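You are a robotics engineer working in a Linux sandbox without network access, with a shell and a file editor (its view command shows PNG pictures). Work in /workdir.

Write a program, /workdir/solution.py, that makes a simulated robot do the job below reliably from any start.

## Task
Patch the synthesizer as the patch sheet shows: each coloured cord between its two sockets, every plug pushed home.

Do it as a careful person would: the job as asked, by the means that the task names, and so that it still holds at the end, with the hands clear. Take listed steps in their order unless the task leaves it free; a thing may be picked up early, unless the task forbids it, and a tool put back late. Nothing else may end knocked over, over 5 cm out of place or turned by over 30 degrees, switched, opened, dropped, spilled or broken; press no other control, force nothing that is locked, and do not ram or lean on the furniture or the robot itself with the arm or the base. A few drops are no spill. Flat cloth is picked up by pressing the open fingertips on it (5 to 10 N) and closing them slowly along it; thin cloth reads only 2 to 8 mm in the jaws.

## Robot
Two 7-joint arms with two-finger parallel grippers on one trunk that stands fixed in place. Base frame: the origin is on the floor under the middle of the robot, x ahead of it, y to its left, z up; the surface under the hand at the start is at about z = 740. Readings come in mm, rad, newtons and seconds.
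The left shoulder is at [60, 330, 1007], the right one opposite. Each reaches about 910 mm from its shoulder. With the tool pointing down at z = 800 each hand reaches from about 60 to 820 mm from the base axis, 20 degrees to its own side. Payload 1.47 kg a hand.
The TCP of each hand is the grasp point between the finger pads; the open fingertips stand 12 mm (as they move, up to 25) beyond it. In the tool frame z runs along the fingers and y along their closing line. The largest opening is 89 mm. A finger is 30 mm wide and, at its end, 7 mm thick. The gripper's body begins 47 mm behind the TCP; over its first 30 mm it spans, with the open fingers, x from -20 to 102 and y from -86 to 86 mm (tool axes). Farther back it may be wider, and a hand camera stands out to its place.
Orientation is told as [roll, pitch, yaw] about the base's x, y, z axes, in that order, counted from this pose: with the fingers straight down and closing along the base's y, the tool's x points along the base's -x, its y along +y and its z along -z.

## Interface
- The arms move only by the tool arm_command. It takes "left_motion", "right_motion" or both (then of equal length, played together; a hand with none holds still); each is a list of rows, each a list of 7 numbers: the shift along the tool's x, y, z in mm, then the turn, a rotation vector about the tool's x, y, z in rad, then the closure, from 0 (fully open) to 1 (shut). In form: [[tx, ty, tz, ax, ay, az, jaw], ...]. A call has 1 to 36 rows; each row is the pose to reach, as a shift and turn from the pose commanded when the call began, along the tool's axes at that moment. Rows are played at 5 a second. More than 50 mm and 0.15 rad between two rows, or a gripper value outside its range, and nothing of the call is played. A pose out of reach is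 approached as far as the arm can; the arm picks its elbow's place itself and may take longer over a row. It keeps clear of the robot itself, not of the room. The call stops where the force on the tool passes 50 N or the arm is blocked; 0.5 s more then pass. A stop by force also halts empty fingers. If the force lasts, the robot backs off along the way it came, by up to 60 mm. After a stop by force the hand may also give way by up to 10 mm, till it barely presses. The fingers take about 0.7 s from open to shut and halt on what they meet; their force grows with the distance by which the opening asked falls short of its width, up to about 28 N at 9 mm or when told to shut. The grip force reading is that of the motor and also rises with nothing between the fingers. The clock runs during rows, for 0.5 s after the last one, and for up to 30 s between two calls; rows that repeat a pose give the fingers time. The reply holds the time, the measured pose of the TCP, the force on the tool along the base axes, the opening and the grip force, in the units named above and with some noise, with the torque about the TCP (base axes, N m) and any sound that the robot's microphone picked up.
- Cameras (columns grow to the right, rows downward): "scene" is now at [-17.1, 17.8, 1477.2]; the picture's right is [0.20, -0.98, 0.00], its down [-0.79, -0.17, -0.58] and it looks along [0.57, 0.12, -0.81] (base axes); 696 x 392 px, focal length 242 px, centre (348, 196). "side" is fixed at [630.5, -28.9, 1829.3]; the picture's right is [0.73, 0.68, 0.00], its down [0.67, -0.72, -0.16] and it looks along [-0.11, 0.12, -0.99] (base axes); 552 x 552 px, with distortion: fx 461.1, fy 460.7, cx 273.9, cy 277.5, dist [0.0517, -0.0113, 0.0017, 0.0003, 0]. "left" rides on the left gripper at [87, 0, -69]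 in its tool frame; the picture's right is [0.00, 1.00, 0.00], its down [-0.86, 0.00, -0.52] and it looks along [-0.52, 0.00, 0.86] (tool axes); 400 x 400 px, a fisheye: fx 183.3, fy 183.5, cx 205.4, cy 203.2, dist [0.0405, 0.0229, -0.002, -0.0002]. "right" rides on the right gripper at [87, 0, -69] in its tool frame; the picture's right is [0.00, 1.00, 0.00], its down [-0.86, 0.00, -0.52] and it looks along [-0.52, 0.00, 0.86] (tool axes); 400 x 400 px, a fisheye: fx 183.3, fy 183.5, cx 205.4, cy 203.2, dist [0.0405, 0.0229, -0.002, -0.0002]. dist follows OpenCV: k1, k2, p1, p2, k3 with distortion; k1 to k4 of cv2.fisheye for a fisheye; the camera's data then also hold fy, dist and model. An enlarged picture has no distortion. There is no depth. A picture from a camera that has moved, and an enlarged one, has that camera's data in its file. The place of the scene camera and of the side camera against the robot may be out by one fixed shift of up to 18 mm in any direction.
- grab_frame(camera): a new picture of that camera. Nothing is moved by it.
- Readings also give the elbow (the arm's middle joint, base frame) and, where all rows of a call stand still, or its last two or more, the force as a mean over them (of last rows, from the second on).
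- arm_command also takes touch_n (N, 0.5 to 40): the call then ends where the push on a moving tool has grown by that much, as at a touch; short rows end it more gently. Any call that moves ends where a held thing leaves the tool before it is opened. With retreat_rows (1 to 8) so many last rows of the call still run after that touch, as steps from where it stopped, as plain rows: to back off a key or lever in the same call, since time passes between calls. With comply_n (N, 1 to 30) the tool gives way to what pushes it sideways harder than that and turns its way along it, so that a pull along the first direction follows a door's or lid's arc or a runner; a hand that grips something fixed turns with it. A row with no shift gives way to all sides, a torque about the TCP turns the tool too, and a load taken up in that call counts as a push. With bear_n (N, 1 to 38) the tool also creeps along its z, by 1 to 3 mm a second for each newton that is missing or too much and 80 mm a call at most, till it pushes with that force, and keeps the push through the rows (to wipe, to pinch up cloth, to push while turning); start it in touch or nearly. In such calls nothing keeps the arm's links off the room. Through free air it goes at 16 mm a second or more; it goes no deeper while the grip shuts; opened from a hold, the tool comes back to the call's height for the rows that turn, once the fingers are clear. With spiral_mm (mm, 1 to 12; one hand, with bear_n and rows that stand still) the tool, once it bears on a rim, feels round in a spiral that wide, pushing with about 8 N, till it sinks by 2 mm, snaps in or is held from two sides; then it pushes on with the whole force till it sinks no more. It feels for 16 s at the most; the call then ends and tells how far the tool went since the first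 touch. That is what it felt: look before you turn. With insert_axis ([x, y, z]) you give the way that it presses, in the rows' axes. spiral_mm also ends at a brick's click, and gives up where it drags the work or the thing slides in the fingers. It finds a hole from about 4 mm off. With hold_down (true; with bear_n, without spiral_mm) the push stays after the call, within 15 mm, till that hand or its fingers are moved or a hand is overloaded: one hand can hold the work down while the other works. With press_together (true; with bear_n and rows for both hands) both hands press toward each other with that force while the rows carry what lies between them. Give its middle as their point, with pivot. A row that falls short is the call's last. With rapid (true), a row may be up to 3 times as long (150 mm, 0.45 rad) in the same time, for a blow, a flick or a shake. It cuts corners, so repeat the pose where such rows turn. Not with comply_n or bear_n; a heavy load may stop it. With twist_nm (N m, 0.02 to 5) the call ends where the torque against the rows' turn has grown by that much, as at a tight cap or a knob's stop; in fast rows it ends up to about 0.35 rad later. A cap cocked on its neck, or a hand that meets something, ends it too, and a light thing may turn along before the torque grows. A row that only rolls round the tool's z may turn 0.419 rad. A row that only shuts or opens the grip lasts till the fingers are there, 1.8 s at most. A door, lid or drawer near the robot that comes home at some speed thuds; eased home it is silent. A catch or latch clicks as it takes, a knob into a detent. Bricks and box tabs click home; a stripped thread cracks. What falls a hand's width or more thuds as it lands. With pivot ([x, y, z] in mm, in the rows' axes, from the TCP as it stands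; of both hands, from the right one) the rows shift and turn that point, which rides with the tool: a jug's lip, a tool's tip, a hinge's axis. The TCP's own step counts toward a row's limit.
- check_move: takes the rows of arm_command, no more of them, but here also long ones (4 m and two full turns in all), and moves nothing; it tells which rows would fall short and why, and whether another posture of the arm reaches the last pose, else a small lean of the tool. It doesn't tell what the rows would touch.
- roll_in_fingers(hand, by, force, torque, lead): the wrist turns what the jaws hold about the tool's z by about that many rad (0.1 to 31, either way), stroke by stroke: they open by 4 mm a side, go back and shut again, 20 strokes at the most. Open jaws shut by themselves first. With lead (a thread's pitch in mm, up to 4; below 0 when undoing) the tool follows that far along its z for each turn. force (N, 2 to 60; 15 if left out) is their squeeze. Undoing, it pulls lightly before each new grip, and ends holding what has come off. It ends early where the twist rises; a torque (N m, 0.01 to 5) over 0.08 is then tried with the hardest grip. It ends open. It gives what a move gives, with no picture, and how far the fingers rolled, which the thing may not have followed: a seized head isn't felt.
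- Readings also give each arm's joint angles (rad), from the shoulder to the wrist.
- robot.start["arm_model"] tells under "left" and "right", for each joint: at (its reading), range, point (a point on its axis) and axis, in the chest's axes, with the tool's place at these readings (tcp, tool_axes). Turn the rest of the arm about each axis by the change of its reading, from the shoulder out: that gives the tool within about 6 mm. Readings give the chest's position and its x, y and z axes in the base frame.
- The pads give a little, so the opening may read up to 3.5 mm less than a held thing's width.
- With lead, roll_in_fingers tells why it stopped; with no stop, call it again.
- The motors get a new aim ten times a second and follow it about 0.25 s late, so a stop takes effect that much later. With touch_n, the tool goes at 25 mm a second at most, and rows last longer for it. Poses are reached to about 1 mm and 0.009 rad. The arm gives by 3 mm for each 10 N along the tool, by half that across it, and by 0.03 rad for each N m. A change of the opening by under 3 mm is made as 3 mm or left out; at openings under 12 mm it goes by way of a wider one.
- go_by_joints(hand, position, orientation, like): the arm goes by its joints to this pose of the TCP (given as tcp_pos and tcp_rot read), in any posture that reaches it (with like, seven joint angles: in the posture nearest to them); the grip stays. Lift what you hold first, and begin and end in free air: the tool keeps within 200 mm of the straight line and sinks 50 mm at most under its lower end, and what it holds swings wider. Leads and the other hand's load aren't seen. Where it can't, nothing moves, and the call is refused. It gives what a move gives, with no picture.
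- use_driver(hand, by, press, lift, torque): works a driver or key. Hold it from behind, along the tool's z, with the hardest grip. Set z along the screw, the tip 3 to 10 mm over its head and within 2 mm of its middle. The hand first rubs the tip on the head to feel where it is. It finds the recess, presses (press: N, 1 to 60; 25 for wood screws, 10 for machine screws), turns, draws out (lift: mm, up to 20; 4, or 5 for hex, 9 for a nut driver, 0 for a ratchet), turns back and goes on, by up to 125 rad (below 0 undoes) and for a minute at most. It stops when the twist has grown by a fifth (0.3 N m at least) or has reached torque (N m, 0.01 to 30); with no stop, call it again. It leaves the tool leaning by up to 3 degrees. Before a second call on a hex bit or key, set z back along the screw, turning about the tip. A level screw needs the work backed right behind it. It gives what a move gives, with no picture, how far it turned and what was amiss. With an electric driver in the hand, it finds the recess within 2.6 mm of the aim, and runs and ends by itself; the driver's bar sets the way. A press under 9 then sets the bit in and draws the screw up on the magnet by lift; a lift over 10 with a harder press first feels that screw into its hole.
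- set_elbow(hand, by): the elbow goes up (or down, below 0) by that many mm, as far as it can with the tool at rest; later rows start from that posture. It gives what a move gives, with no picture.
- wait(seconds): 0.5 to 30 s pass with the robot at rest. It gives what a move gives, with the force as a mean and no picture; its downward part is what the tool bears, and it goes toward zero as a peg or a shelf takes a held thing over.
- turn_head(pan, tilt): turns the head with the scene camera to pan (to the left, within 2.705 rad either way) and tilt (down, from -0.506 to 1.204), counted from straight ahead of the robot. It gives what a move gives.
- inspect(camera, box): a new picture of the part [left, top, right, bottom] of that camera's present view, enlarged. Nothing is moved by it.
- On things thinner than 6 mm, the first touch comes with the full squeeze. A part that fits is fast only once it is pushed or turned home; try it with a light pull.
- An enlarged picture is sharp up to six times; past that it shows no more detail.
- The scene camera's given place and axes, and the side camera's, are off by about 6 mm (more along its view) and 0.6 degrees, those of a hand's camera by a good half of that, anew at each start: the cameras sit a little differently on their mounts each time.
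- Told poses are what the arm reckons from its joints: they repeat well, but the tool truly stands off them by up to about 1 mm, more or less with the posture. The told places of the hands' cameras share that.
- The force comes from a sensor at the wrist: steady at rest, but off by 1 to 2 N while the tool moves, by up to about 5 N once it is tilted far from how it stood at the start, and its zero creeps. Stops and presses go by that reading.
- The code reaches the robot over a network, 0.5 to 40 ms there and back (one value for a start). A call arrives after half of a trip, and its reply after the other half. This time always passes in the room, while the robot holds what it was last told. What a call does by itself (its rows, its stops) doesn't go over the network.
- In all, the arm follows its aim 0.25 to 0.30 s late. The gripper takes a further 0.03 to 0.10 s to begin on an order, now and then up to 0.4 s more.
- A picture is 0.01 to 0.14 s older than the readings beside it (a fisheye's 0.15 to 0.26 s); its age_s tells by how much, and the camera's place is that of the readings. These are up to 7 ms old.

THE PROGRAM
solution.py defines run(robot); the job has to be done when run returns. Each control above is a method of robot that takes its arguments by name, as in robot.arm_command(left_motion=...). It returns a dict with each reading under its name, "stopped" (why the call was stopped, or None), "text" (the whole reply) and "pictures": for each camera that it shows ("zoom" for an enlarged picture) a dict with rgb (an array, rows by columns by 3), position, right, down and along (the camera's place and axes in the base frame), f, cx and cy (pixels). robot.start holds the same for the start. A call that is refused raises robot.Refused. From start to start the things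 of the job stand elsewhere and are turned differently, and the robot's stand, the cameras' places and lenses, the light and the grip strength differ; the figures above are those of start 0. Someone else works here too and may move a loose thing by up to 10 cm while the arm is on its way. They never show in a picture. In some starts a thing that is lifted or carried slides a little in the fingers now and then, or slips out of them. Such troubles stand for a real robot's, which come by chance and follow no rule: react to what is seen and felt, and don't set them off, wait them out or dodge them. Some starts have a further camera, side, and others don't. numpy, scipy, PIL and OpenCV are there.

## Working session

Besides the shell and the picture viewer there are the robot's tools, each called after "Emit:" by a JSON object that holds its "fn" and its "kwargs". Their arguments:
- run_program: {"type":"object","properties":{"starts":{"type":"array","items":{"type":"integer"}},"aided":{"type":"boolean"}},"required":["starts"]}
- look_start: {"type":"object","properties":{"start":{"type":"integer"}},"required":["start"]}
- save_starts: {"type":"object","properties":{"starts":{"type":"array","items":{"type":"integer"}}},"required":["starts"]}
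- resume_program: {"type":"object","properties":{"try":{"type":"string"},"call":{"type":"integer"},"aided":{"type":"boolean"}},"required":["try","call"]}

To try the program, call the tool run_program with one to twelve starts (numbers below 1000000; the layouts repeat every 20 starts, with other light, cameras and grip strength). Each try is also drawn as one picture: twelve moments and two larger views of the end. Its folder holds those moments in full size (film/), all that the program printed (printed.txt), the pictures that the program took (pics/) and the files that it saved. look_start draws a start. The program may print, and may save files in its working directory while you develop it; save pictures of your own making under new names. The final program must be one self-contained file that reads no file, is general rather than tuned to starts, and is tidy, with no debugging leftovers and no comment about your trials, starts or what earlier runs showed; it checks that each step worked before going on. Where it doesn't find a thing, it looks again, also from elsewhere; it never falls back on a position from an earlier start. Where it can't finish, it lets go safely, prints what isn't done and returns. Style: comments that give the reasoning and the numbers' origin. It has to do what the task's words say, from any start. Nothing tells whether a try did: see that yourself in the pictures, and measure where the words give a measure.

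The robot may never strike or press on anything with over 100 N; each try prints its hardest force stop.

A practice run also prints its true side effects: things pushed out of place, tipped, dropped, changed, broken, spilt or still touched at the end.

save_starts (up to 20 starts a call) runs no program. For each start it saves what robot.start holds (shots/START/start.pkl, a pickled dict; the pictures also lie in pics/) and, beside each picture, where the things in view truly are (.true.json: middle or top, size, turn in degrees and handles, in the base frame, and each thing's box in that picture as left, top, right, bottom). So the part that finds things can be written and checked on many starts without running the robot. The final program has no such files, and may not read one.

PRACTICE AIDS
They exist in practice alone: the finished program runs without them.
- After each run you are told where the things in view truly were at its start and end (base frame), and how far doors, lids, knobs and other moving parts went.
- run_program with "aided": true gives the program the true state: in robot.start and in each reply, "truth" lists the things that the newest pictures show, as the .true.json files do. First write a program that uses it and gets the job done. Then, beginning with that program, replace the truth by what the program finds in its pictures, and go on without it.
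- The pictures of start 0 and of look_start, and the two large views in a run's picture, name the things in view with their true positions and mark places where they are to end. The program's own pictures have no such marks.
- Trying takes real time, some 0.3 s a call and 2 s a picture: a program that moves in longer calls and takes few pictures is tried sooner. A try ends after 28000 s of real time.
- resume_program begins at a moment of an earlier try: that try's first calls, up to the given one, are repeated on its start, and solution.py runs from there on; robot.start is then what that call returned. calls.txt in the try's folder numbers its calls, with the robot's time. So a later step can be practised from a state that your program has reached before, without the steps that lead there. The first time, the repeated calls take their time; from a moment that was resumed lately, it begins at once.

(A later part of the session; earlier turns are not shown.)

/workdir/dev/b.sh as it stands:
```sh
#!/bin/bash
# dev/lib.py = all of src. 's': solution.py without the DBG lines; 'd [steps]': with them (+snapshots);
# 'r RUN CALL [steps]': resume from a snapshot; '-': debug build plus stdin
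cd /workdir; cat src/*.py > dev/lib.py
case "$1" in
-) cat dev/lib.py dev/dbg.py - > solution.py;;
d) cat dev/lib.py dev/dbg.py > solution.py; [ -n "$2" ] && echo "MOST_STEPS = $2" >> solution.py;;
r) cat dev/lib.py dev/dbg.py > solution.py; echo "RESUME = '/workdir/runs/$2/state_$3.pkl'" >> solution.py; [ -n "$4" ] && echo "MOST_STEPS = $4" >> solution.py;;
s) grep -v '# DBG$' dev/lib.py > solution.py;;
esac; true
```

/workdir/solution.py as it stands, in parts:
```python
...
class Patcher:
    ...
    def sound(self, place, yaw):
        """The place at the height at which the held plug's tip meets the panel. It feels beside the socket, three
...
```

View /workdir/dev/a.png

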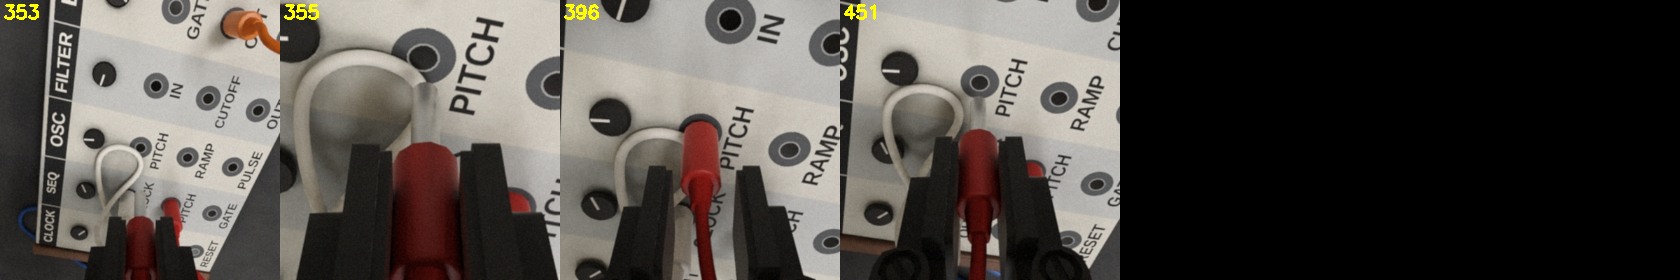

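```bash
cd /workdir
rm -rf dev/src_054; cp -r src dev/src_054; dev/b.sh d; python3 -m py_compile solution.py; tail -3 solution.py
```

```text
        print("Giving up:", trouble)
    if p.room: p.body.look("scene", corners(p.room.panel.middle, 150, 200), 20)
    p.report()
```

Emit:
{"fn": "run_program", "kwargs": {"starts": [72,73,74,75,76,97,98,139,104,105,108,109]}}

```text
start 72: the program ran to its end; ended at 1756 s after 933 calls; force stops 0; side effects: none; picture: runs/054_start72/film.png
truly, at the start (base frame, mm): white patch cord middle [627.0, -232.0, 743.0]; white patch plug middle [522.0, -223.0, 747.0], turned -83.0 degrees; white patch plug middle [527.0, -263.0, 747.0], turned -83.0 degrees; red patch cord middle [571.0, 180.0, 743.0]; red patch plug middle [473.0, 145.0, 747.0], turned -59.0 degrees; red patch plug middle [493.0, 111.0, 747.0], turned -59.0 degrees; yellow patch cord middle [730.0, -453.0, 743.0]; yellow patch plug middle [628.0, -430.0, 747.0], turned -92.0 degrees; yellow patch plug middle [627.0, -469.0, 747.0], turned -92.0 degrees; blue patch cord middle [756.0, 176.0, 743.0]; blue patch plug middle [670.0, 192.0, 747.0], turned -86.0 degrees; blue patch plug middle [673.0, 152.0, 747.0], turned -86.0 degrees; green patch cord middle [764.0, 376.0, 743.0]; green patch plug middle [684.0, 443.0, 747.0], turned -119.0 degrees; green patch plug middle [665.0, 409.0, 747.0], turned -119.0 degrees; orange patch cord middle [618.0, -346.0, 743.0]
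truly, at the end (base frame, mm): white patch cord middle [608.0, 88.0, 819.0]; white patch plug middle [646.0, 31.0, 795.0], turned 16.0 degrees; white patch plug middle [644.0, 77.0, 795.0], turned 74.0 degrees; red patch cord middle [625.0, 41.0, 847.0]; red patch plug middle [610.0, 29.0, 795.0], turned 49.0 degrees; red patch plug middle [649.0, -15.0, 795.0], turned 20.0 degrees; yellow patch cord middle [605.0, -32.0, 877.0]; yellow patch plug middle [654.0, -106.0, 795.0], turned -61.0 degrees; yellow patch plug middle [573.0, 27.0, 795.0], turned 153.0 degrees; blue patch cord middle [603.0, -42.0, 852.0]; blue patch plug middle [575.0, -19.0, 795.0], turned 108.0 degrees; blue patch plug middle [651.0, -61.0, 795.0], turned 95.0 degrees; green patch cord middle [591.0, -134.0, 865.0]; green patch plug middle [578.0, -65.0, 795.0], turned 110.0 degrees; green patch plug middle [656.0, -152.0, 795.0], turned 25.0 degrees; orange patch cord middle [587.0, -117.0, 841.0]
All 7 cords are patched.

start 73: the program ran to its end; ended at 1704 s after 872 calls; force stops 0; side effects: none; picture: runs/054_start73/film.png
truly, at the start (base frame, mm): white patch cord middle [610.0, -214.0, 743.0]; white patch plug middle [507.0, -194.0, 747.0], turned -90.0 degrees; white patch plug middle [507.0, -234.0, 747.0], turned -90.0 degrees; red patch cord middle [718.0, 233.0, 747.0]; red patch plug middle [631.0, 285.0, 747.0], turned 53.0 degrees; red patch plug middle [619.0, 246.0, 748.0], turned 87.0 degrees; yellow patch cord middle [575.0, -369.0, 743.0]; yellow patch plug middle [471.0, -370.0, 747.0], turned -78.0 degrees; yellow patch plug middle [479.0, -410.0, 747.0], turned -78.0 degrees; blue patch cord middle [551.0, 185.0, 743.0];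 blue patch plug middle [482.0, 264.0, 747.0], turned -128.0 degrees; blue patch plug middle [458.0, 233.0, 747.0], turned -128.0 degrees; green patch cord middle [653.0, 518.0, 743.0]; green patch plug middle [548.0, 511.0, 747.0], turned -75.0 degrees; green patch plug middle [559.0, 473.0, 747.0], turned -75.0 degrees; orange patch cord middle [624.0, -314.0, 743.0]
truly, at the end (base frame, mm): white patch cord middle [509.0, 122.0, 821.0]; white patch plug middle [535.0, 59.0, 795.0], turned -29.0 degrees; white patch plug middle [535.0, 105.0, 795.0], turned 89.0 degrees; red patch cord middle [495.0, 9.0, 825.0]; red patch plug middle [498.0, 59.0, 795.0], turned -99.0 degrees; red patch plug middle [535.0, 13.0, 795.0], turned -48.0 degrees; yellow patch cord middle [472.0, -21.0, 830.0]; yellow patch plug middle [536.0, -79.0, 795.0], turned 10.0 degrees; yellow patch plug middle [461.0, 59.0, 795.0], turned 13.0 degrees; blue patch cord middle [477.0, 1.0, 886.0]; blue patch plug middle [462.0, 12.0, 795.0], turned 69.0 degrees; blue patch plug middle [536.0, -33.0, 795.0], turned 21.0 degrees; green patch cord middle [519.0, -70.0, 878.0]; green patch plug middle [462.0, -34.0, 795.0], turned -63.0 degrees; green patch plug middle [536.0, -125.0, 795.0], turned 103.0 degrees; orange patch cord middle [535.0, -104.0, 843.0]
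All 7 cords are patched.

start 74: the program ran to its end; ended at 3852 s after 2271 calls; force stops 0; side effects: none; picture: runs/054_start74/film.png
truly, at the start (base frame, mm): white patch cord middle [841.0, -217.0, 743.0]; white patch plug middle [740.0, -189.0, 747.0], turned -94.0 degrees; white patch plug middle [737.0, -228.0, 747.0], turned -95.0 degrees; red patch cord middle [752.0, 314.0, 743.0]; red patch plug middle [649.0, 332.0, 747.0], turned -88.0 degrees; red patch plug middle [650.0, 292.0, 747.0], turned -89.0 degrees; yellow patch cord middle [747.0, -327.0, 743.0]; yellow patch plug middle [648.0, -359.0, 747.0], turned -61.0 degrees; yellow patch plug middle [668.0, -394.0, 747.0], turned -61.0 degrees; blue patch cord middle [692.0, 238.0, 743.0]; blue patch plug middle [587.0, 252.0, 747.0], turned -78.0 degrees; blue patch plug middle [595.0, 213.0, 747.0], turned -78.0 degrees; green patch cord middle [820.0, 486.0, 743.0]; green patch plug middle [716.0, 488.0, 747.0], turned -80.0 degrees; green patch plug middle [723.0, 449.0, 747.0], turned -80.0 degrees; orange patch cord middle [671.0, -214.0, 743.0]
truly, at the end (base frame, mm): white patch cord middle [607.0, 92.0, 819.0]; white patch plug middle [647.0, 127.0, 795.0], turned 64.0 degrees; white patch plug middle [642.0, 81.0, 795.0], turned 145.0 degrees; red patch cord middle [582.0, 42.0, 825.0]; red patch plug middle [605.0, 86.0, 795.0], turned 53.0 degrees; red patch plug middle [636.0, 35.0, 795.0], turned -168.0 degrees; yellow patch cord middle [576.0, 9.0, 878.0]; yellow patch plug middle [568.0, 90.0, 795.0], turned 129.0 degrees; yellow patch plug middle [625.0, -56.0, 795.0], turned -131.0 degrees; blue patch cord middle [580.0, 36.0, 862.0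]; blue patch plug middle [563.0, 45.0, 795.0], turned 88.0 degrees; blue patch plug middle [631.0, -10.0, 795.0], turned 44.0 degrees; green patch cord middle [613.0, -28.0, 843.0]; green patch plug middle [619.0, -101.0, 795.0], turned -54.0 degrees; green patch plug middle [557.0, -1.0, 795.0], turned 74.0 degrees; orange patch cord middle [575.0, -92.0, 797.0]
Trying again: the orange plug did not go home
Trying again: the left hand holds 0.0 mm, not the orange plug's 6.4
Trying again: the left hand holds 0.0 mm, not the orange plug's 6.4
Trying again: the right hand holds 0.0 mm, not the orange plug's 6.4
Trying again: the orange plug is no longer where it lay
Trying again: the orange plug is no longer where it lay
Trying again: the orange plug does not sit straight in the jaws
Trying again: the fingers found no orange plug standing
Trying again: the orange plug is no longer where it lay
Trying again: the orange plug is no longer where it lay
Trying again: the orange plug is no longer where it lay
Trying again: no plug was seen within reach
Not patched: orange

start 75: the program ran to its end; ended at 1603 s after 775 calls; force stops 0; side effects: none; picture: runs/054_start75/film.png
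truly, at the start (base frame, mm): white patch cord middle [661.0, -303.0, 743.0]; white patch plug middle [557.0, -287.0, 747.0], turned -87.0 degrees; white patch plug middle [559.0, -327.0, 747.0], turned -87.0 degrees; red patch cord middle [723.0, 234.0, 743.0]; red patch plug middle [619.0, 222.0, 747.0], turned -72.0 degrees; red patch plug middle [631.0, 184.0, 747.0], turned -72.0 degrees; yellow patch cord middle [691.0, -544.0, 743.0]; yellow patch plug middle [615.0, -472.0, 747.0], turned -123.0 degrees; yellow patch plug middle [593.0, -506.0, 747.0], turned -123.0 degrees; blue patch cord middle [584.0, 155.0, 743.0]; blue patch plug middle [483.0, 180.0, 747.0], turned -93.0 degrees; blue patch plug middle [481.0, 140.0, 747.0], turned -93.0 degrees; green patch cord middle [521.0, 353.0, 743.0]; green patch plug middle [429.0, 401.0, 747.0], turned -106.0 degrees; green patch plug middle [418.0, 363.0, 747.0], turned -106.0 degrees; orange patch cord middle [620.0, -398.0, 743.0]
truly, at the end (base frame, mm): white patch cord middle [562.0, 33.0, 823.0]; white patch plug middle [598.0, -23.0, 795.0], turned -25.0 degrees; white patch plug middle [588.0, 22.0, 795.0], turned 90.0 degrees; red patch cord middle [563.0, -70.0, 843.0]; red patch plug middle [562.0, -31.0, 795.0], turned 87.0 degrees; red patch plug middle [608.0, -68.0, 795.0], turned -22.0 degrees; yellow patch cord middle [558.0, -115.0, 875.0]; yellow patch plug middle [526.0, -39.0, 795.0], turned 172.0 degrees; yellow patch plug middle [627.0, -158.0, 795.0], turned 46.0 degrees; blue patch cord middle [567.0, -123.0, 833.0]; blue patch plug middle [618.0, -113.0, 795.0], turned 166.0 degrees; blue patch plug middle [535.0, -84.0, 795.0], turned 85.0 degrees; green patch cord middle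 [573.0, -170.0, 883.0]; green patch plug middle [545.0, -129.0, 795.0], turned 67.0 degrees; green patch plug middle [637.0, -203.0, 795.0], turned 69.0 degrees; orange patch cord middle [550.0, -184.0, 853.0]
All 7 cords are patched.

start 76: the program ran to its end; ended at 1786 s after 981 calls; force stops 0; side effects: none; picture: runs/054_start76/film.png
truly, at the start (base frame, mm): white patch cord middle [683.0, -231.0, 743.0]; white patch plug middle [579.0, -220.0, 747.0], turned -85.0 degrees; white patch plug middle [583.0, -260.0, 747.0], turned -85.0 degrees; red patch cord middle [555.0, 203.0, 743.0]; red patch plug middle [467.0, 213.0, 747.0], turned -108.0 degrees; red patch plug middle [455.0, 176.0, 747.0], turned -108.0 degrees; yellow patch cord middle [615.0, -473.0, 743.0]; yellow patch plug middle [536.0, -404.0, 747.0], turned -120.0 degrees; yellow patch plug middle [516.0, -439.0, 747.0], turned -120.0 degrees; blue patch cord middle [699.0, 151.0, 743.0]; blue patch plug middle [609.0, 205.0, 747.0], turned -110.0 degrees; blue patch plug middle [596.0, 167.0, 747.0], turned -110.0 degrees; green patch cord middle [573.0, 399.0, 743.0]; green patch plug middle [490.0, 463.0, 747.0], turned -116.0 degrees; green patch plug middle [473.0, 427.0, 747.0], turned -116.0 degrees; orange patch cord middle [639.0, -304.0, 743.0]
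truly, at the end (base frame, mm): white patch cord middle [612.0, 83.0, 822.0]; white patch plug middle [592.0, 39.0, 795.0], turned 9.0 degrees; white patch plug middle [584.0, 84.0, 795.0], turned 58.0 degrees; red patch cord middle [552.0, -6.0, 828.0]; red patch plug middle [600.0, -6.0, 795.0], turned 177.0 degrees; red patch plug middle [555.0, 32.0, 795.0], turned 109.0 degrees; yellow patch cord middle [582.0, -7.0, 854.0]; yellow patch plug middle [616.0, -97.0, 795.0], turned -86.0 degrees; yellow patch plug middle [519.0, 26.0, 795.0], turned 92.0 degrees; blue patch cord middle [549.0, -72.0, 836.0]; blue patch plug middle [527.0, -19.0, 795.0], turned 107.0 degrees; blue patch plug middle [608.0, -52.0, 795.0], turned 15.0 degrees; green patch cord middle [561.0, -132.0, 853.0]; green patch plug middle [624.0, -142.0, 795.0], turned -166.0 degrees; green patch plug middle [535.0, -65.0, 795.0], turned 124.0 degrees; orange patch cord middle [541.0, -125.0, 822.0]
All 7 cords are patched.

start 97: the program ran to its end; ended at 1576 s after 860 calls; force stops 0; side effects: none; picture: runs/054_start97/film.png
truly, at the start (base frame, mm): white patch cord middle [755.0, -257.0, 743.0]; white patch plug middle [653.0, -233.0, 747.0], turned -91.0 degrees; white patch plug middle [651.0, -273.0, 747.0], turned -92.0 degrees; red patch cord middle [733.0, 239.0, 743.0]; red patch plug middle [633.0, 268.0, 747.0], turned -95.0 degrees; red patch plug middle [629.0, 228.0, 747.0], turned -95.0 degrees; yellow patch cord middle [795.0, -417.0, 743.0]; yellow patch plug middle [691.0, -426.0, 747.0], turned -74.0 degrees; yellow patch plug middle [702.0, -464.0, 747.0], turned -74.0 degrees; blue patch cord middle [726.0, 175.0, 743.0];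 blue patch plug middle [623.0, 195.0, 747.0], turned -90.0 degrees; blue patch plug middle [623.0, 155.0, 747.0], turned -90.0 degrees; green patch cord middle [608.0, 349.0, 743.0]; green patch plug middle [518.0, 312.0, 747.0], turned -71.0 degrees; green patch plug middle [531.0, 275.0, 747.0], turned -71.0 degrees; orange patch cord middle [731.0, -331.0, 743.0]
truly, at the end (base frame, mm): white patch cord middle [670.0, 45.0, 812.0]; white patch plug middle [703.0, 21.0, 795.0], turned 42.0 degrees; white patch plug middle [718.0, 64.0, 795.0], turned 131.0 degrees; red patch cord middle [654.0, -18.0, 838.0]; red patch plug middle [668.0, 33.0, 795.0], turned 71.0 degrees; red patch plug middle [688.0, -23.0, 795.0], turned 20.0 degrees; yellow patch cord middle [620.0, -40.0, 828.0]; yellow patch plug middle [633.0, 45.0, 795.0], turned 154.0 degrees; yellow patch plug middle [658.0, -110.0, 795.0], turned 119.0 degrees; blue patch cord middle [674.0, -31.0, 862.0]; blue patch plug middle [618.0, 1.0, 795.0], turned 111.0 degrees; blue patch plug middle [673.0, -66.0, 795.0], turned -76.0 degrees; green patch cord middle [620.0, -89.0, 831.0]; green patch plug middle [643.0, -153.0, 795.0], turned 0.0 degrees; green patch plug middle [603.0, -42.0, 795.0], turned 23.0 degrees; orange patch cord middle [648.0, -106.0, 831.0]
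All 7 cords are patched.

start 98: the program ran to its end; ended at 2399 s after 1495 calls; force stops 1, the hardest at 50 N; side effects: none; picture: runs/054_start98/film.png
truly, at the start (base frame, mm): white patch cord middle [725.0, -266.0, 743.0]; white patch plug middle [624.0, -240.0, 747.0], turned -93.0 degrees; white patch plug middle [622.0, -280.0, 747.0], turned -93.0 degrees; red patch cord middle [743.0, 265.0, 743.0]; red patch plug middle [640.0, 282.0, 747.0], turned -88.0 degrees; red patch plug middle [641.0, 242.0, 747.0], turned -88.0 degrees; yellow patch cord middle [551.0, -350.0, 743.0]; yellow patch plug middle [453.0, -314.0, 747.0], turned -100.0 degrees; yellow patch plug middle [447.0, -353.0, 747.0], turned -100.0 degrees; blue patch cord middle [635.0, 225.0, 743.0]; blue patch plug middle [535.0, 193.0, 747.0], turned -61.0 degrees; blue patch plug middle [555.0, 158.0, 747.0], turned -61.0 degrees; green patch cord middle [769.0, 443.0, 743.0]; green patch plug middle [664.0, 447.0, 747.0], turned -80.0 degrees; green patch plug middle [671.0, 407.0, 747.0], turned -80.0 degrees; orange patch cord middle [575.0, -277.0, 743.0]
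truly, at the end (base frame, mm): white patch cord middle [648.0, 82.0, 819.0]; white patch plug middle [668.0, 19.0, 795.0], turned -42.0 degrees; white patch plug middle [671.0, 65.0, 795.0], turned 84.0 degrees; red patch cord middle [617.0, -15.0, 844.0]; red patch plug middle [631.0, 22.0, 795.0], turned 76.0 degrees; red patch plug middle [664.0, -27.0, 795.0], turned 18.0 degrees; yellow patch cord middle [608.0, -62.0, 868.0]; yellow patch plug middle [594.0, 25.0, 795.0], turned 146.0 degrees; yellow patch plug middle [656.0, -118.0, 795.0], turned -86.0 degrees; blue patch cord middle [605.0, -60.0, 844.0]; blue patch plug middle [590.0, -20.0, 796.0], turned 72.0 degrees; blue patch plug middle [660.0, -72.0, 795.0], turned 87.0 degrees; green patch cord middle [639.0, -92.0, 841.0]; green patch plug middle [586.0, -66.0, 795.0], turned 46.0 degrees; green patch plug middle [653.0, -164.0, 795.0], turned 58.0 degrees; orange patch cord middle [630.0, -91.0, 836.0]
All 7 cords are patched.

start 139: the program ran to its end; ended at 1025 s after 579 calls; force stops 0; side effects: none; picture: runs/054_start139/film.png
truly, at the start (base frame, mm): white patch cord middle [761.0, -357.0, 743.0]; white patch plug middle [658.0, -342.0, 747.0], turned -87.0 degrees; white patch plug middle [659.0, -381.0, 747.0], turned -87.0 degrees; red patch cord middle [602.0, 94.0, 743.0]; red patch plug middle [505.0, 132.0, 747.0], turned -100.0 degrees; red patch plug middle [498.0, 93.0, 747.0], turned -100.0 degrees; yellow patch cord middle [793.0, -482.0, 743.0]; yellow patch plug middle [693.0, -510.0, 747.0], turned -64.0 degrees; yellow patch plug middle [711.0, -545.0, 747.0], turned -64.0 degrees; blue patch cord middle [596.0, -47.0, 743.0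]; blue patch plug middle [508.0, 8.0, 747.0], turned -109.0 degrees; blue patch plug middle [492.0, -28.0, 747.0], turned -113.0 degrees; green patch cord middle [608.0, 325.0, 743.0]; green patch plug middle [505.0, 343.0, 747.0], turned -88.0 degrees; green patch plug middle [506.0, 303.0, 747.0], turned -88.0 degrees; orange patch cord middle [607.0, -399.0, 743.0]
truly, at the end (base frame, mm): white patch cord middle [264.0, 111.0, 607.0]; white patch plug middle [298.0, 100.0, 770.0], turned -37.0 degrees; white patch plug middle [275.0, 106.0, 434.0], turned 148.0 degrees; red patch cord middle [602.0, 94.0, 743.0]; red patch plug middle [501.0, 113.0, 747.0], turned -90.0 degrees; red patch plug middle [500.0, 87.0, 747.0], turned -96.0 degrees; yellow patch cord middle [793.0, -482.0, 743.0]; yellow patch plug middle [693.0, -510.0, 747.0], turned -64.0 degrees; yellow patch plug middle [711.0, -545.0, 747.0], turned -64.0 degrees; blue patch cord middle [596.0, -46.0, 743.0]; blue patch plug middle [508.0, 8.0, 747.0], turned -109.0 degrees; blue patch plug middle [492.0, -27.0, 747.0], turned -111.0 degrees; green patch cord middle [608.0, 325.0, 743.0]; green patch plug middle [505.0, 343.0, 747.0], turned -88.0 degrees; green patch plug middle [506.0, 303.0, 747.0], turned -88.0 degrees; orange patch cord middle [605.0, -392.0, 743.0]
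Trying again: the white plug is not seen clearly
Trying again: the white plug is not seen clearly
Trying again: the red plug is no longer where it lay
Trying again: the white plug is not seen clearly
Trying again: the left hand holds 0.0 mm, not the red plug's 6.4
Trying again: the right hand holds 13.6 mm, not the orange plug's 6.4
Trying again: the purple plug is no longer where it lay
Trying again: the purple plug is no longer where it lay
Trying again: the orange plug is no longer where it lay
Trying again: the white plug is not seen in the right hand
Trying again: the white plug is no longer where it lay
Trying again: the white plug is no longer where it lay
Trying again: the white plug is no longer where it lay
Trying again: the left hand holds 0.0 mm, not the red plug's 6.4
Trying again: the white plug is no longer where it lay
Trying again: the left hand holds 2.0 mm, not the red plug's 6.4
Trying again: the purple plug is no longer where it lay
Trying again: the right hand holds 13.6 mm, not the orange plug's 6.4
Trying again: the left hand holds 0.0 mm, not the blue plug's 6.4
Trying again: the green plug is no longer where it lay
Trying again: the purple plug is no longer where it lay
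Trying again: the left hand holds 0.0 mm, not the blue plug's 6.4
Trying again: the left hand holds 0.0 mm, not the red plug's 6.4
Trying again: the yellow plug is no longer where it lay
Trying again: the orange plug is no longer where it lay
Trying again: the red plug is no longer where it lay
Trying again: the green plug is no longer where it lay
Trying again: the purple plug is no longer where it lay
Trying again: the left hand holds 0.0 mm, not the blue plug's 6.4
Trying again: the orange plug is no longer where it lay
Trying again: the purple plug is no longer where it lay
Trying again: the yellow plug is no longer where it lay
Not patched: white, red, orange, yellow, green, blue, purple

start 104: the program ran to its end; ended at 1545 s after 776 calls; force stops 0; side effects: none; picture: runs/054_start104/film.png
truly, at the start (base frame, mm): white patch cord middle [636.0, -229.0, 743.0]; white patch plug middle [539.0, -190.0, 747.0], turned -100.0 degrees; white patch plug middle [531.0, -230.0, 747.0], turned -101.0 degrees; red patch cord middle [610.0, 316.0, 743.0]; red patch plug middle [506.0, 325.0, 747.0], turned -84.0 degrees; red patch plug middle [511.0, 284.0, 747.0], turned -83.0 degrees; yellow patch cord middle [637.0, -467.0, 743.0]; yellow patch plug middle [563.0, -394.0, 747.0], turned -124.0 degrees; yellow patch plug middle [541.0, -427.0, 747.0], turned -124.0 degrees; blue patch cord middle [487.0, 123.0, 743.0]; blue patch plug middle [402.0, 125.0, 747.0], turned -106.0 degrees; blue patch plug middle [391.0, 87.0, 747.0], turned -106.0 degrees; green patch cord middle [502.0, 393.0, 743.0]; green patch plug middle [399.0, 412.0, 747.0], turned -89.0 degrees; green patch plug middle [400.0, 372.0, 747.0], turned -89.0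 degrees; orange patch cord middle [711.0, -338.0, 743.0]
truly, at the end (base frame, mm): white patch cord middle [532.0, 118.0, 821.0]; white patch plug middle [578.0, 73.0, 795.0], turned -7.0 degrees; white patch plug middle [570.0, 119.0, 795.0], turned 92.0 degrees; red patch cord middle [590.0, 46.0, 822.0]; red patch plug middle [542.0, 67.0, 795.0], turned 112.0 degrees; red patch plug middle [587.0, 28.0, 795.0], turned 84.0 degrees; yellow patch cord middle [540.0, 6.0, 845.0]; yellow patch plug middle [506.0, 60.0, 795.0], turned 112.0 degrees; yellow patch plug middle [603.0, -62.0, 795.0], turned 161.0 degrees; blue patch cord middle [542.0, -39.0, 826.0]; blue patch plug middle [514.0, 15.0, 795.0], turned 168.0 degrees; blue patch plug middle [595.0, -17.0, 795.0], turned 63.0 degrees; green patch cord middle [556.0, -41.0, 864.0]; green patch plug middle [612.0, -108.0, 795.0], turned -38.0 degrees; green patch plug middle [522.0, -30.0, 795.0], turned 67.0 degrees; orange patch cord middle [536.0, -103.0, 830.0]
All 7 cords are patched.

start 105: the program ran to its end; ended at 1458 s after 767 calls; force stops 0; side effects: none; picture: runs/054_start105/film.png
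truly, at the start (base frame, mm): white patch cord middle [607.0, -214.0, 743.0]; white patch plug middle [523.0, -152.0, 747.0], turned -115.0 degrees; white patch plug middle [506.0, -189.0, 747.0], turned -115.0 degrees; red patch cord middle [649.0, 378.0, 744.0]; red patch plug middle [549.0, 342.0, 747.0], turned -60.0 degrees; red patch plug middle [573.0, 308.0, 747.0], turned -61.0 degrees; yellow patch cord middle [620.0, -329.0, 743.0]; yellow patch plug middle [520.0, -299.0, 747.0], turned -96.0 degrees; yellow patch plug middle [516.0, -338.0, 747.0], turned -96.0 degrees; blue patch cord middle [632.0, 212.0, 743.0]; blue patch plug middle [527.0, 215.0, 747.0], turned -80.0 degrees; blue patch plug middle [534.0, 175.0, 747.0], turned -80.0 degrees; green patch cord middle [654.0, 414.0, 744.0]; green patch plug middle [554.0, 442.0, 747.0], turned -93.0 degrees; green patch plug middle [550.0, 406.0, 747.0], turned -96.0 degrees; orange patch cord middle [779.0, -281.0, 743.0]
truly, at the end (base frame, mm): white patch cord middle [704.0, 88.0, 823.0]; white patch plug middle [686.0, 134.0, 795.0], turned -178.0 degrees; white patch plug middle [687.0, 88.0, 795.0], turned 95.0 degrees; red patch cord middle [651.0, 44.0, 819.0]; red patch plug middle [650.0, 87.0, 795.0], turned 81.0 degrees; red patch plug middle [688.0, 42.0, 795.0], turned 91.0 degrees; yellow patch cord middle [616.0, 11.0, 862.0]; yellow patch plug middle [691.0, -50.0, 795.0], turned 19.0 degrees; yellow patch plug middle [614.0, 86.0, 795.0], turned 93.0 degrees; blue patch cord middle [644.0, -7.0, 831.0]; blue patch plug middle [614.0, 40.0, 795.0], turned 69.0 degrees; blue patch plug middle [689.0, -4.0, 795.0], turned 70.0 degrees; green patch cord middle [681.0, -27.0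, 839.0]; green patch plug middle [692.0, -96.0, 795.0], turned -116.0 degrees; green patch plug middle [616.0, -6.0, 795.0], turned -107.0 degrees; orange patch cord middle [679.0, -48.0, 846.0]
All 7 cords are patched.

start 108: the program ran to its end; ended at 2121 s after 1249 calls; force stops 0; side effects: none; picture: runs/054_start108/film.png
truly, at the start (base frame, mm): white patch cord middle [617.0, -249.0, 743.0]; white patch plug middle [523.0, -293.0, 747.0], turned -53.0 degrees; white patch plug middle [546.0, -325.0, 747.0], turned -54.0 degrees; red patch cord middle [804.0, 197.0, 743.0]; red patch plug middle [703.0, 224.0, 747.0], turned -93.0 degrees; red patch plug middle [701.0, 184.0, 747.0], turned -94.0 degrees; yellow patch cord middle [810.0, -484.0, 743.0]; yellow patch plug middle [716.0, -438.0, 747.0], turned -105.0 degrees; yellow patch plug middle [706.0, -476.0, 747.0], turned -105.0 degrees; blue patch cord middle [681.0, 92.0, 743.0]; blue patch plug middle [602.0, 161.0, 747.0], turned -120.0 degrees; blue patch plug middle [582.0, 127.0, 747.0], turned -120.0 degrees; green patch cord middle [616.0, 400.0, 743.0]; green patch plug middle [512.0, 411.0, 747.0], turned -84.0 degrees; green patch plug middle [516.0, 371.0, 747.0], turned -84.0 degrees; orange patch cord middle [692.0, -417.0, 743.0]
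truly, at the end (base frame, mm): white patch cord middle [610.0, 46.0, 814.0]; white patch plug middle [634.0, 33.0, 795.0], turned 82.0 degrees; white patch plug middle [632.0, -12.0, 795.0], turned 20.0 degrees; red patch cord middle [580.0, -37.0, 831.0]; red patch plug middle [595.0, -11.0, 795.0], turned 45.0 degrees; red patch plug middle [630.0, -58.0, 795.0], turned 19.0 degrees; yellow patch cord middle [576.0, -88.0, 876.0]; yellow patch plug middle [558.0, -9.0, 795.0], turned 155.0 degrees; yellow patch plug middle [626.0, -150.0, 795.0], turned -47.0 degrees; blue patch cord middle [596.0, -37.0, 833.0]; blue patch plug middle [556.0, -55.0, 796.0], turned -2.0 degrees; blue patch plug middle [628.0, -104.0, 795.0], turned 109.0 degrees; green patch cord middle [599.0, -133.0, 839.0]; green patch plug middle [554.0, -101.0, 795.0], turned -88.0 degrees; green patch plug middle [623.0, -196.0, 795.0], turned 104.0 degrees; orange patch cord middle [564.0, -179.0, 838.0]
All 7 cords are patched.

start 109: the program ran to its end; ended at 1694 s after 884 calls; force stops 0; side effects: none; picture: runs/054_start109/film.png
truly, at the start (base frame, mm): white patch cord middle [751.0, -315.0, 743.0]; white patch plug middle [656.0, -271.0, 747.0], turned -104.0 degrees; white patch plug middle [647.0, -310.0, 747.0], turned -104.0 degrees; red patch cord middle [662.0, 195.0, 743.0]; red patch plug middle [562.0, 227.0, 747.0], turned -96.0 degrees; red patch plug middle [557.0, 187.0, 747.0], turned -96.0 degrees; yellow patch cord middle [809.0, -527.0, 743.0]; yellow patch plug middle [710.0, -493.0, 747.0], turned -99.0 degrees; yellow patch plug middle [704.0, -532.0, 747.0], turned -99.0 degrees; blue patch cord middle [798.0, 130.0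, 743.0]; blue patch plug middle [695.0, 148.0, 747.0], turned -89.0 degrees; blue patch plug middle [695.0, 108.0, 747.0], turned -89.0 degrees; green patch cord middle [689.0, 350.0, 743.0]; green patch plug middle [612.0, 420.0, 747.0], turned -121.0 degrees; green patch plug middle [591.0, 385.0, 747.0], turned -121.0 degrees; orange patch cord middle [642.0, -349.0, 743.0]
truly, at the end (base frame, mm): white patch cord middle [651.0, 19.0, 813.0]; white patch plug middle [694.0, -13.0, 795.0], turned 76.0 degrees; white patch plug middle [700.0, 33.0, 795.0], turned 170.0 degrees; red patch cord middle [642.0, -54.0, 828.0]; red patch plug middle [688.0, -59.0, 795.0], turned 164.0 degrees; red patch plug middle [658.0, -8.0, 795.0], turned 68.0 degrees; yellow patch cord middle [637.0, -72.0, 874.0]; yellow patch plug middle [621.0, -3.0, 795.0], turned 95.0 degrees; yellow patch plug middle [676.0, -150.0, 795.0], turned -56.0 degrees; blue patch cord middle [622.0, -103.0, 836.0]; blue patch plug middle [615.0, -49.0, 795.0], turned 107.0 degrees; blue patch plug middle [682.0, -104.0, 795.0], turned 25.0 degrees; green patch cord middle [663.0, -115.0, 826.0]; green patch plug middle [609.0, -94.0, 795.0], turned 26.0 degrees; green patch plug middle [670.0, -195.0, 795.0], turned 70.0 degrees; orange patch cord middle [625.0, -130.0, 833.0]
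All 7 cords are patched.
```

```bash
cd /workdir
head -30 runs/054_start139/log.txt | cut -c1-420; echo; for d in runs/054_*; do echo $d $(head -1 $d/log.txt | cut -c1-330); done
```

```text
  29.0 panel [ 675.55 -138.43  790.  ] 0.5 [18, 15, 18, 18, 18] {'scene': [142.293, 14.421, -17.368, 0.005, -0.115, -0.171], 'left': [-4.238, 1.21, -8.331, -0.024, 0.11, -0.155], 'right': [-2.594, 1.526, 1.343, -0.007, 0.047, -0.214]}
  29.0 sheet [ 895.55 -213.43  740.  ] 0.32 260 0 330 {'white': [(0, 0), (0, 1)], 'red': [(0, 2), (1, 1)], 'orange': [(1, 4), (1, 5)], 'yellow': [(0, 4), (2, 1)], 'green': [(0, 5), (2, 3)], 'blue': [(0, 3), (2, 2)], 'purple': [(1, 0), (1, 3)]}
  29.0 ---- call 22
  29.0 track 0.69 0.0
  29.0 scan w(702,-372,-167|0.93) r(443,98,-178|0.88) b(472,-23,173|0.87) y(761,-491,-141|0.87) r(444,58,-178|0.86) b(464,-61,169|0.85) g(409,264,-167|0.84) y(786,-523,-142|0.84) g(400,303,-167|0.82) p(480,213,-177|0.81) p(482,173,-176|0.80) o(571,-447,-146|0.78) o(549,-413,-143|0.75)
  29.0 PLAN white (0, 0) right c12.7 f1
  41.9 examine [ 675.9  -346.9   758.87] [0.92 0.1  0.38] 0.48 moved [-25.97  24.9   11.87] None
  41.9 TROUBLE the white plug is not seen clearly
  51.3 ---- call 36
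  51.3 track 0.69 0.0
  51.3 scan r(443,98,-179|0.88) b(472,-23,173|0.87) y(786,-523,-141|0.87) r(444,58,-178|0.86) b(464,-62,169|0.86) w(702,-372,-167|0.85) y(761,-491,-141|0.83) g(409,265,-167|0.83) g(400,303,-166|0.82) o(548,-414,-144|0.81) p(482,173,-175|0.81) p(480,212,-176|0.80) o(571,-447,-146|0.77)
  51.3 PLAN white (0, 0) right c30.0 f1
  61.1 examine [ 677.57 -345.07  743.93] [ 0.85  0.2  -0.49] 0.55 moved [-24.25  26.64  -3.07] None
  61.1 TROUBLE the white plug is not seen clearly
  70.2 ---- call 50
  70.2 track 0.69 0.0
  70.2 scan y(761,-491,-141|0.88) r(443,98,-178|0.88) b(472,-23,173|0.87) r(444,58,-178|0.86) y(785,-522,-143|0.86) b(464,-61,169|0.85) w(702,-372,-167|0.85) g(409,265,-167|0.82) g(400,303,-166|0.82) p(482,173,-175|0.80) p(480,212,-175|0.79) o(571,-446,-146|0.77) o(549,-413,-143|0.76)
  70.2 PLAN red (1, 1) left c36.4 f1
  83.4 TROUBLE the red plug is no longer where it lay
  92.2 ---- call 64
  92.2 track 0.69 1.75
  92.2 scan w(702,-372,-167|0.93) r(443,98,-178|0.89) b(472,-22,172|0.87) r(444,58,-179|0.87) b(464,-61,169|0.85) y(761,-491,-141|0.84) y(786,-523,-141|0.83) g(409,264,-166|0.83) p(480,213,-176|0.82) g(400,303,-167|0.81) o(549,-413,-146|0.80) p(482,173,-176|0.80) o(571,-447,-146|0.76)
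  92.2 PLAN white (0, 0) right c42.7 f1
 106.2 examine [ 682.12 -342.96  759.01] [0.95 0.28 0.17] 0.46 moved [-19.7   28.84  12.01] None
 106.2 TROUBLE the white plug is not seen clearly
 115.3 ---- call 78
 115.3 track 0.69 0.0
 115.3 scan r(443,98,-179|0.88) b(464,-61,169|0.87) r(444,58,-179|0.86) y(786,-522,-141|0.85) y(761,-491,-141|0.85) b(472,-23,173|0.85) w(702,-372,-167|0.85) g(409,264,-167|0.82) p(482,173,-176|0.82) g(400,303,-166|0.82) o(571,-447,-145|0.80) o(549,-413,-144|0.80) p(480,212,-175|0.79)
 115.3 PLAN red (1, 1) left c44.9 f1
 129.1 examine [487.28  90.9  762.85] [-0.94 -0.14  0.32] 0.66 moved [43.22 32.43 15.85] None

runs/054_start104 27.5 panel [554.42 -1.26 790. ] 0.18 [18, 18, 18, 18, 18] {'scene': [-3.272, 3.356, -5.36, 0.003, 0.004, 0.001], 'left': [0.016, 1.107, -0.742, -0.004, -0.0, 0.009], 'right': [-2.158, -0.759, -0.017, -0.003, -0.002, 0.007]}
runs/054_start105 26.9 panel [652.11 18.61 790. ] 0.03 [18, 18, 18, 18, 18] {'scene': [-0.735, 4.179, -11.755, -0.003, 0.004, -0.002], 'left': [-1.442, -1.239, -2.519, -0.002, -0.0, -0.009], 'right': [-0.492, 1.068, -7.417, -0.003, 0.003, -0.004]}
runs/054_start108 27.1 panel [591.95 -80.25 790. ] -0.06 [18, 18, 18, 18, 18] {'scene': [-16.441, -6.059, 8.022, 0.001, 0.012, 0.01], 'left': [-1.001, -2.585, 3.965, 0.001, -0.01, 0.014], 'right': [2.727, -1.444, 3.982, -0.003, -0.007, 0.018]}
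runs/054_start109 28.0 panel [648.23 -76.42 790. ] -0.14 [18, 18, 18, 18, 18] {'scene': [-12.217, 3.779, -7.619, 0.002, 0.008, 0.011], 'left': [3.692, 2.063, 4.145, -0.003, -0.004, 0.011], 'right': [2.063, -2.776, 1.078, -0.005, -0.0, 0.005]}
runs/054_start139 29.0 panel [ 675.55 -138.43 790. ] 0.5 [18, 15, 18, 18, 18] {'scene': [142.293, 14.421, -17.368, 0.005, -0.115, -0.171], 'left': [-4.238, 1.21, -8.331, -0.024, 0.11, -0.155], 'right': [-2.594, 1.526, 1.343, -0.007, 0.047, -0.214]}
runs/054_start72 28.6 panel [612.97 -38.64 790. ] 0.07 [18, 18, 18, 18, 18] {'scene': [9.113, -7.185, -8.079, 0.002, -0.013, -0.01], 'left': [-3.384, 1.835, 1.936, -0.01, 0.003, -0.023], 'right': [-1.688, 0.083, -2.887, -0.004, 0.005, -0.011]}
runs/054_start73 26.8 panel [498.25 -10.86 790. ] -0.0 [18, 18, 18, 18, 18] {'scene': [-12.901, 2.814, -10.693, 0.007, 0.0, 0.006], 'left': [1.271, 4.937, -6.598, 0.004, -0.003, 0.008], 'right': [-0.221, 2.899, -2.243, 0.001, -0.007, 0.006]}
runs/054_start74 27.8 panel [596.73 17.5 790. ] -0.12 [18, 18, 18, 18, 18] {'scene': [1.364, 5.477, 2.761, -0.004, -0.001, -0.012], 'left': [2.124, -0.082, 1.327, -0.007, -0.001, -0.008], 'right': [3.038, 1.548, 0.282, -0.003, -0.002, -0.003]}
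runs/054_start75 28.5 panel [576.09 -97.66 790. ] 0.22 [18, 18, 18, 18, 17] {'scene': [-5.141, 1.326, -8.301, -0.002, -0.009, -0.015], 'left': [-0.36, 0.616, 7.959, 0.004, -0.002, 0.0], 'right': [0.071, -1.752, 6.762, 0.001, -0.009, -0.01]}
runs/054_start76 26.4 panel [567.02 -35.56 790. ] 0.17 [18, 18, 18, 18, 18] {'scene': [-6.953, -6.936, -0.415, -0.002, 0.004, 0.015], 'left': [-0.396, -3.058, -1.233, -0.005, 0.001, 0.003], 'right': [-3.722, 0.806, 1.061, -0.0, -0.002, 0.015]}
runs/054_start97 28.8 panel [645.74 -33.04 790. ] -0.35 [18, 18, 18, 18, 18] {'scene': [-11.048, -5.038, 10.431, 0.008, 0.011, 0.014], 'left': [1.68, -4.956, -0.457, -0.002, -0.002, 0.022], 'right': [0.189, 0.766, -6.312, -0.004, -0.005, 0.012]}
runs/054_start98 26.5 panel [624.99 -46.35 790. ] -0.08 [18, 18, 18, 18, 18] {'scene': [-8.482, 1.473, -4.528, -0.002, -0.004, -0.005], 'left': [-1.707, -2.111, 0.294, -0.011, -0.004, -0.004], 'right': [-3.915, -3.457, 0.335, -0.008, 0.003, -0.0]}
```

```bash
cd /workdir; cat src/20_panel.py; ls runs/054_start139/pics | head -30
```

```text
# ---------------------------------------------------------------------------------------------------- synthesizer

class Panel:
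    """Where the synthesizer stands: the middle of its sockets, and the heading from its front to its back."""

    def __init__(self, middle, yaw):
        self.middle, self.yaw = np.array(middle, float), float(yaw)
        self.back, self.left = heading(yaw), heading(yaw + np.pi / 2)

    def socket(self, row, col):
        return self.middle + (1 - row) * ROW_PITCH * self.back + (2.5 - col) * COL_PITCH * self.left

    def sockets(self):
        return np.array([self.socket(*s) for s in SOCKETS])

    def corners(self):
        """The corners of the case's face: front left and right, back left and right."""
        return np.array([self.middle + end * self.back + side * CASE[2] * self.left
                         for end in CASE[:2] for side in (1, -1)])

    def outside(self, points):
        """Level distance from the case; below 0 over it."""
        offset = np.asarray(points) - self.middle
        x, y = offset @ self.back, offset @ self.left
        dx, dy = np.maximum(CASE[0] - x, x - CASE[1]), np.abs(y) - CASE[2]
        return np.hypot(np.maximum(dx, 0), np.maximum(dy, 0)) + np.minimum(np.maximum(dx, dy), 0)

    def hides(self, view, points, margin):
        """Whether the case, grown by margin, stands between the camera and these points of the table."""
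        pixels = view.project(points)
        heights = np.linspace(TABLE_Z, PANEL_Z + margin, 4)
        return np.any([self.outside(view.on_plane(pixels, z * UP)) < margin for z in heights], 0)


def ring_map(view, grid):
    """How much each point of a 1 mm grid looks like a socket's middle (0.35 for a clear one, 0 for none): an even
    ring, 0.75 darker in log brightness than the panel. Knobs are far darker and uneven. The glossy hole can mirror
    a lamp, so it is left out."""
    light = np.log(view.sample(view.grey(), grid) + 8)
    ring, square, around = (cv2.filter2D(image, -1, annulus(*radii)) for image, radii in
                            ((light, (4.8, 7.0)), (light ** 2, (4.8, 7.0)), (light, (9.4, 11))))
    uneven = np.sqrt(np.maximum(square - ring ** 2, 0))
    seen = cv2.erode(view.sees(grid).astype(np.uint8), np.ones((21, 21)), borderValue=1)
    return np.maximum(0.6 - np.abs(around - ring - 0.75) - 1.5 * uneven, 0) * seen


def find_panel(view, middle, half_x, half_y, least=14):
    """The best fit of the whole socket grid, or None when too few sockets show."""
    grid = level_grid(np.array([middle[0], middle[1], PANEL_Z]), half_x, half_y)
    rings = ring_map(view, grid)
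    # Wide peaks forgive the few mm by which an uncalibrated view is stretched.
    wide = np.pad(blur(cv2.dilate(rings, np.ones((5, 5))), 1.2), 130)
    rows, cols = rings.shape
    best = (0, None)
    for yaw in np.arange(-1.0, 1.0, 0.02):
        offsets = np.rint(Panel(np.zeros(3), yaw).sockets()[:, :2]).astype(int) + 130
        total = sum(wide[i:i + rows, j:j + cols] for i, j in offsets)
        if total.max() > best[0]:
            peak = np.unravel_index(total.argmax(), total.shape)
            count = sum(wide[i + peak[0], j + peak[1]] > 0.12 for i, j in offsets)
            best = (total.max(), Panel(grid[peak], yaw) if count >= least else None)
    return best[1]


def ring_centre(view, guess, reach=5):
    """The pixel of the socket's middle within reach of guess, from a circle through the outer edge of its ring.
    None unless over half of that edge is seen."""
    grid = level_grid(guess, reach + 13, reach + 13)
    near = ring_map(view, grid)[13:-13, 13:-13]
    if near.max() < 0.08:
        return None
    middle = grid[13:-13, 13:-13][np.unravel_index(near.argmax(), near.shape)]
    spokes = np.array([heading(a) for a in np.arange(48) * np.pi / 24])
    radii = np.arange(RING_R - 2.6, RING_R + 2.6, 0.1)
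    smooth = max(2.0, 6 * view.pixel_size(guess))
    for _ in range(2):
        profile = view.sample(view.grey(), middle + spokes[:, None] * radii[:, None])
        rise = ndimage.gaussian_filter1d(profile, smooth, axis=1, order=1, mode="nearest")
        edge = radii[rise.argmax(1)]
        good = rise.max(1) > 0.5 * np.median(rise.max(1))
        model = np.column_stack([spokes[:, :2], np.ones(len(spokes))])
        fit = np.array([0, 0, np.median(edge)])
        for tolerance in (1.5, 0.8, 0.4, 0.3):
            keep = good & (np.abs(edge - model @ fit) < tolerance)
            if keep.sum() < 8:
                return None
            fit = np.linalg.lstsq(model[keep], edge[keep], rcond=None)[0]
        middle = middle + [fit[0], fit[1], 0]
    return view.project(middle) if keep.sum() > 26 and abs(fit[2] - RING_R) < 0.9 else None


def rings_in(view, panel):
    """The sockets whose rings show clearly, each with its pixel."""
    found = {s: ring_centre(view, panel.socket(*s), 6) for s in SOCKETS}
    return {s: pixel for s, pixel in found.items() if pixel is not None}


def fit_panel(sights, panel, loose):
    """The panel's place that fits best the rings in some views, each given with its camera's name, and with it the
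    shift and turn of each camera in loose, which tells how many mm and rad that one may be off."""

    def unpack(x):
        return Panel([x[0], x[1], PANEL_Z], x[2]), dict(zip(loose, x[3:].reshape(-1, 6)))

    def misses(x):
        guess, fixes = unpack(x)
        parts = [fixes[name] / np.repeat(loose[name], 3) for name in loose]
        for name, view, rings in sights:
            seen = view.fixed(fixes.get(name, np.zeros(6))).on_plane(list(rings.values()), guess.middle)
            # A ring's middle is found to about a third of a pixel, and to 0.3 mm with the arm's own errors.
            parts.append((seen - [guess.socket(*s) for s in rings])[:, :2].ravel() / 0.3)
        return np.concatenate(parts)

    start = [*panel.middle[:2], panel.yaw, *np.zeros(6 * len(loose))]
    return unpack(optimize.least_squares(misses, start, loss="soft_l1", f_scale=2.0, x_scale="jac").x)


def print_map(view, grid):
    """The panel's dark print as seen from above, whatever the light."""
    step = np.linalg.norm(grid[0, 1] - grid[0, 0])
    light = np.log(view.sample(blur(view.grey(), 0.4 * step / view.pixel_size(grid.mean((0, 1))) + 0.3), grid) + 20)
    seen = cv2.erode(view.sees(grid).astype(np.uint8), np.ones((7, 7)))
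    return np.clip(blur(light, 1.2 / step) - blur(light, 6 / step), -0.3, 0.3) * seen


def face_grid(panel, margin, step):
    return level_grid(panel.middle + (CASE[0] + CASE[1]) / 2 * panel.back, (CASE[1] - CASE[0]) / 2 + margin,
                      CASE[2] + margin, step, panel.yaw)


def track_panel(view, panel, face, reach, swing):
    """Where the face, a print_map of the empty panel at 2 mm, is now: within reach mm and swing rad of panel.
    Labels and rim tell the columns apart even when plugs, cords and fingers cover half of it. Also gives the match."""
    best = (-1.0, panel)
    for yaw in panel.yaw + np.arange(-swing, swing + 0.01, 0.025):
        turned = Panel(panel.middle, yaw)
        match = cv2.matchTemplate(print_map(view, face_grid(turned, reach, 2.0)), face, cv2.TM_CCORR)
        i, j = np.unravel_index(match.argmax(), match.shape)
        if match[i, j] > best[0]:
            shift = (2 * i - reach) * turned.back + (2 * j - reach) * turned.left
            best = (match[i, j], Panel(panel.middle + shift, yaw))
    return best[1], float(best[0] / np.sum(face ** 2))


000_left.json
000_left.png
000_right.json
000_right.png
000_scene.json
000_scene.png
000_side.json
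000_side.png
005_scene.json
005_scene.png
006_zoom.json
006_zoom.png
007_zoom.json
007_zoom.png
010_zoom.json
010_zoom.png
014_zoom.json
014_zoom.png
019_zoom.json
019_zoom.png
023_zoom.json
023_zoom.png
025_zoom.json
025_zoom.png
026_zoom.json
026_zoom.png
027_zoom.json
027_zoom.png
028_zoom.json
028_zoom.png
```

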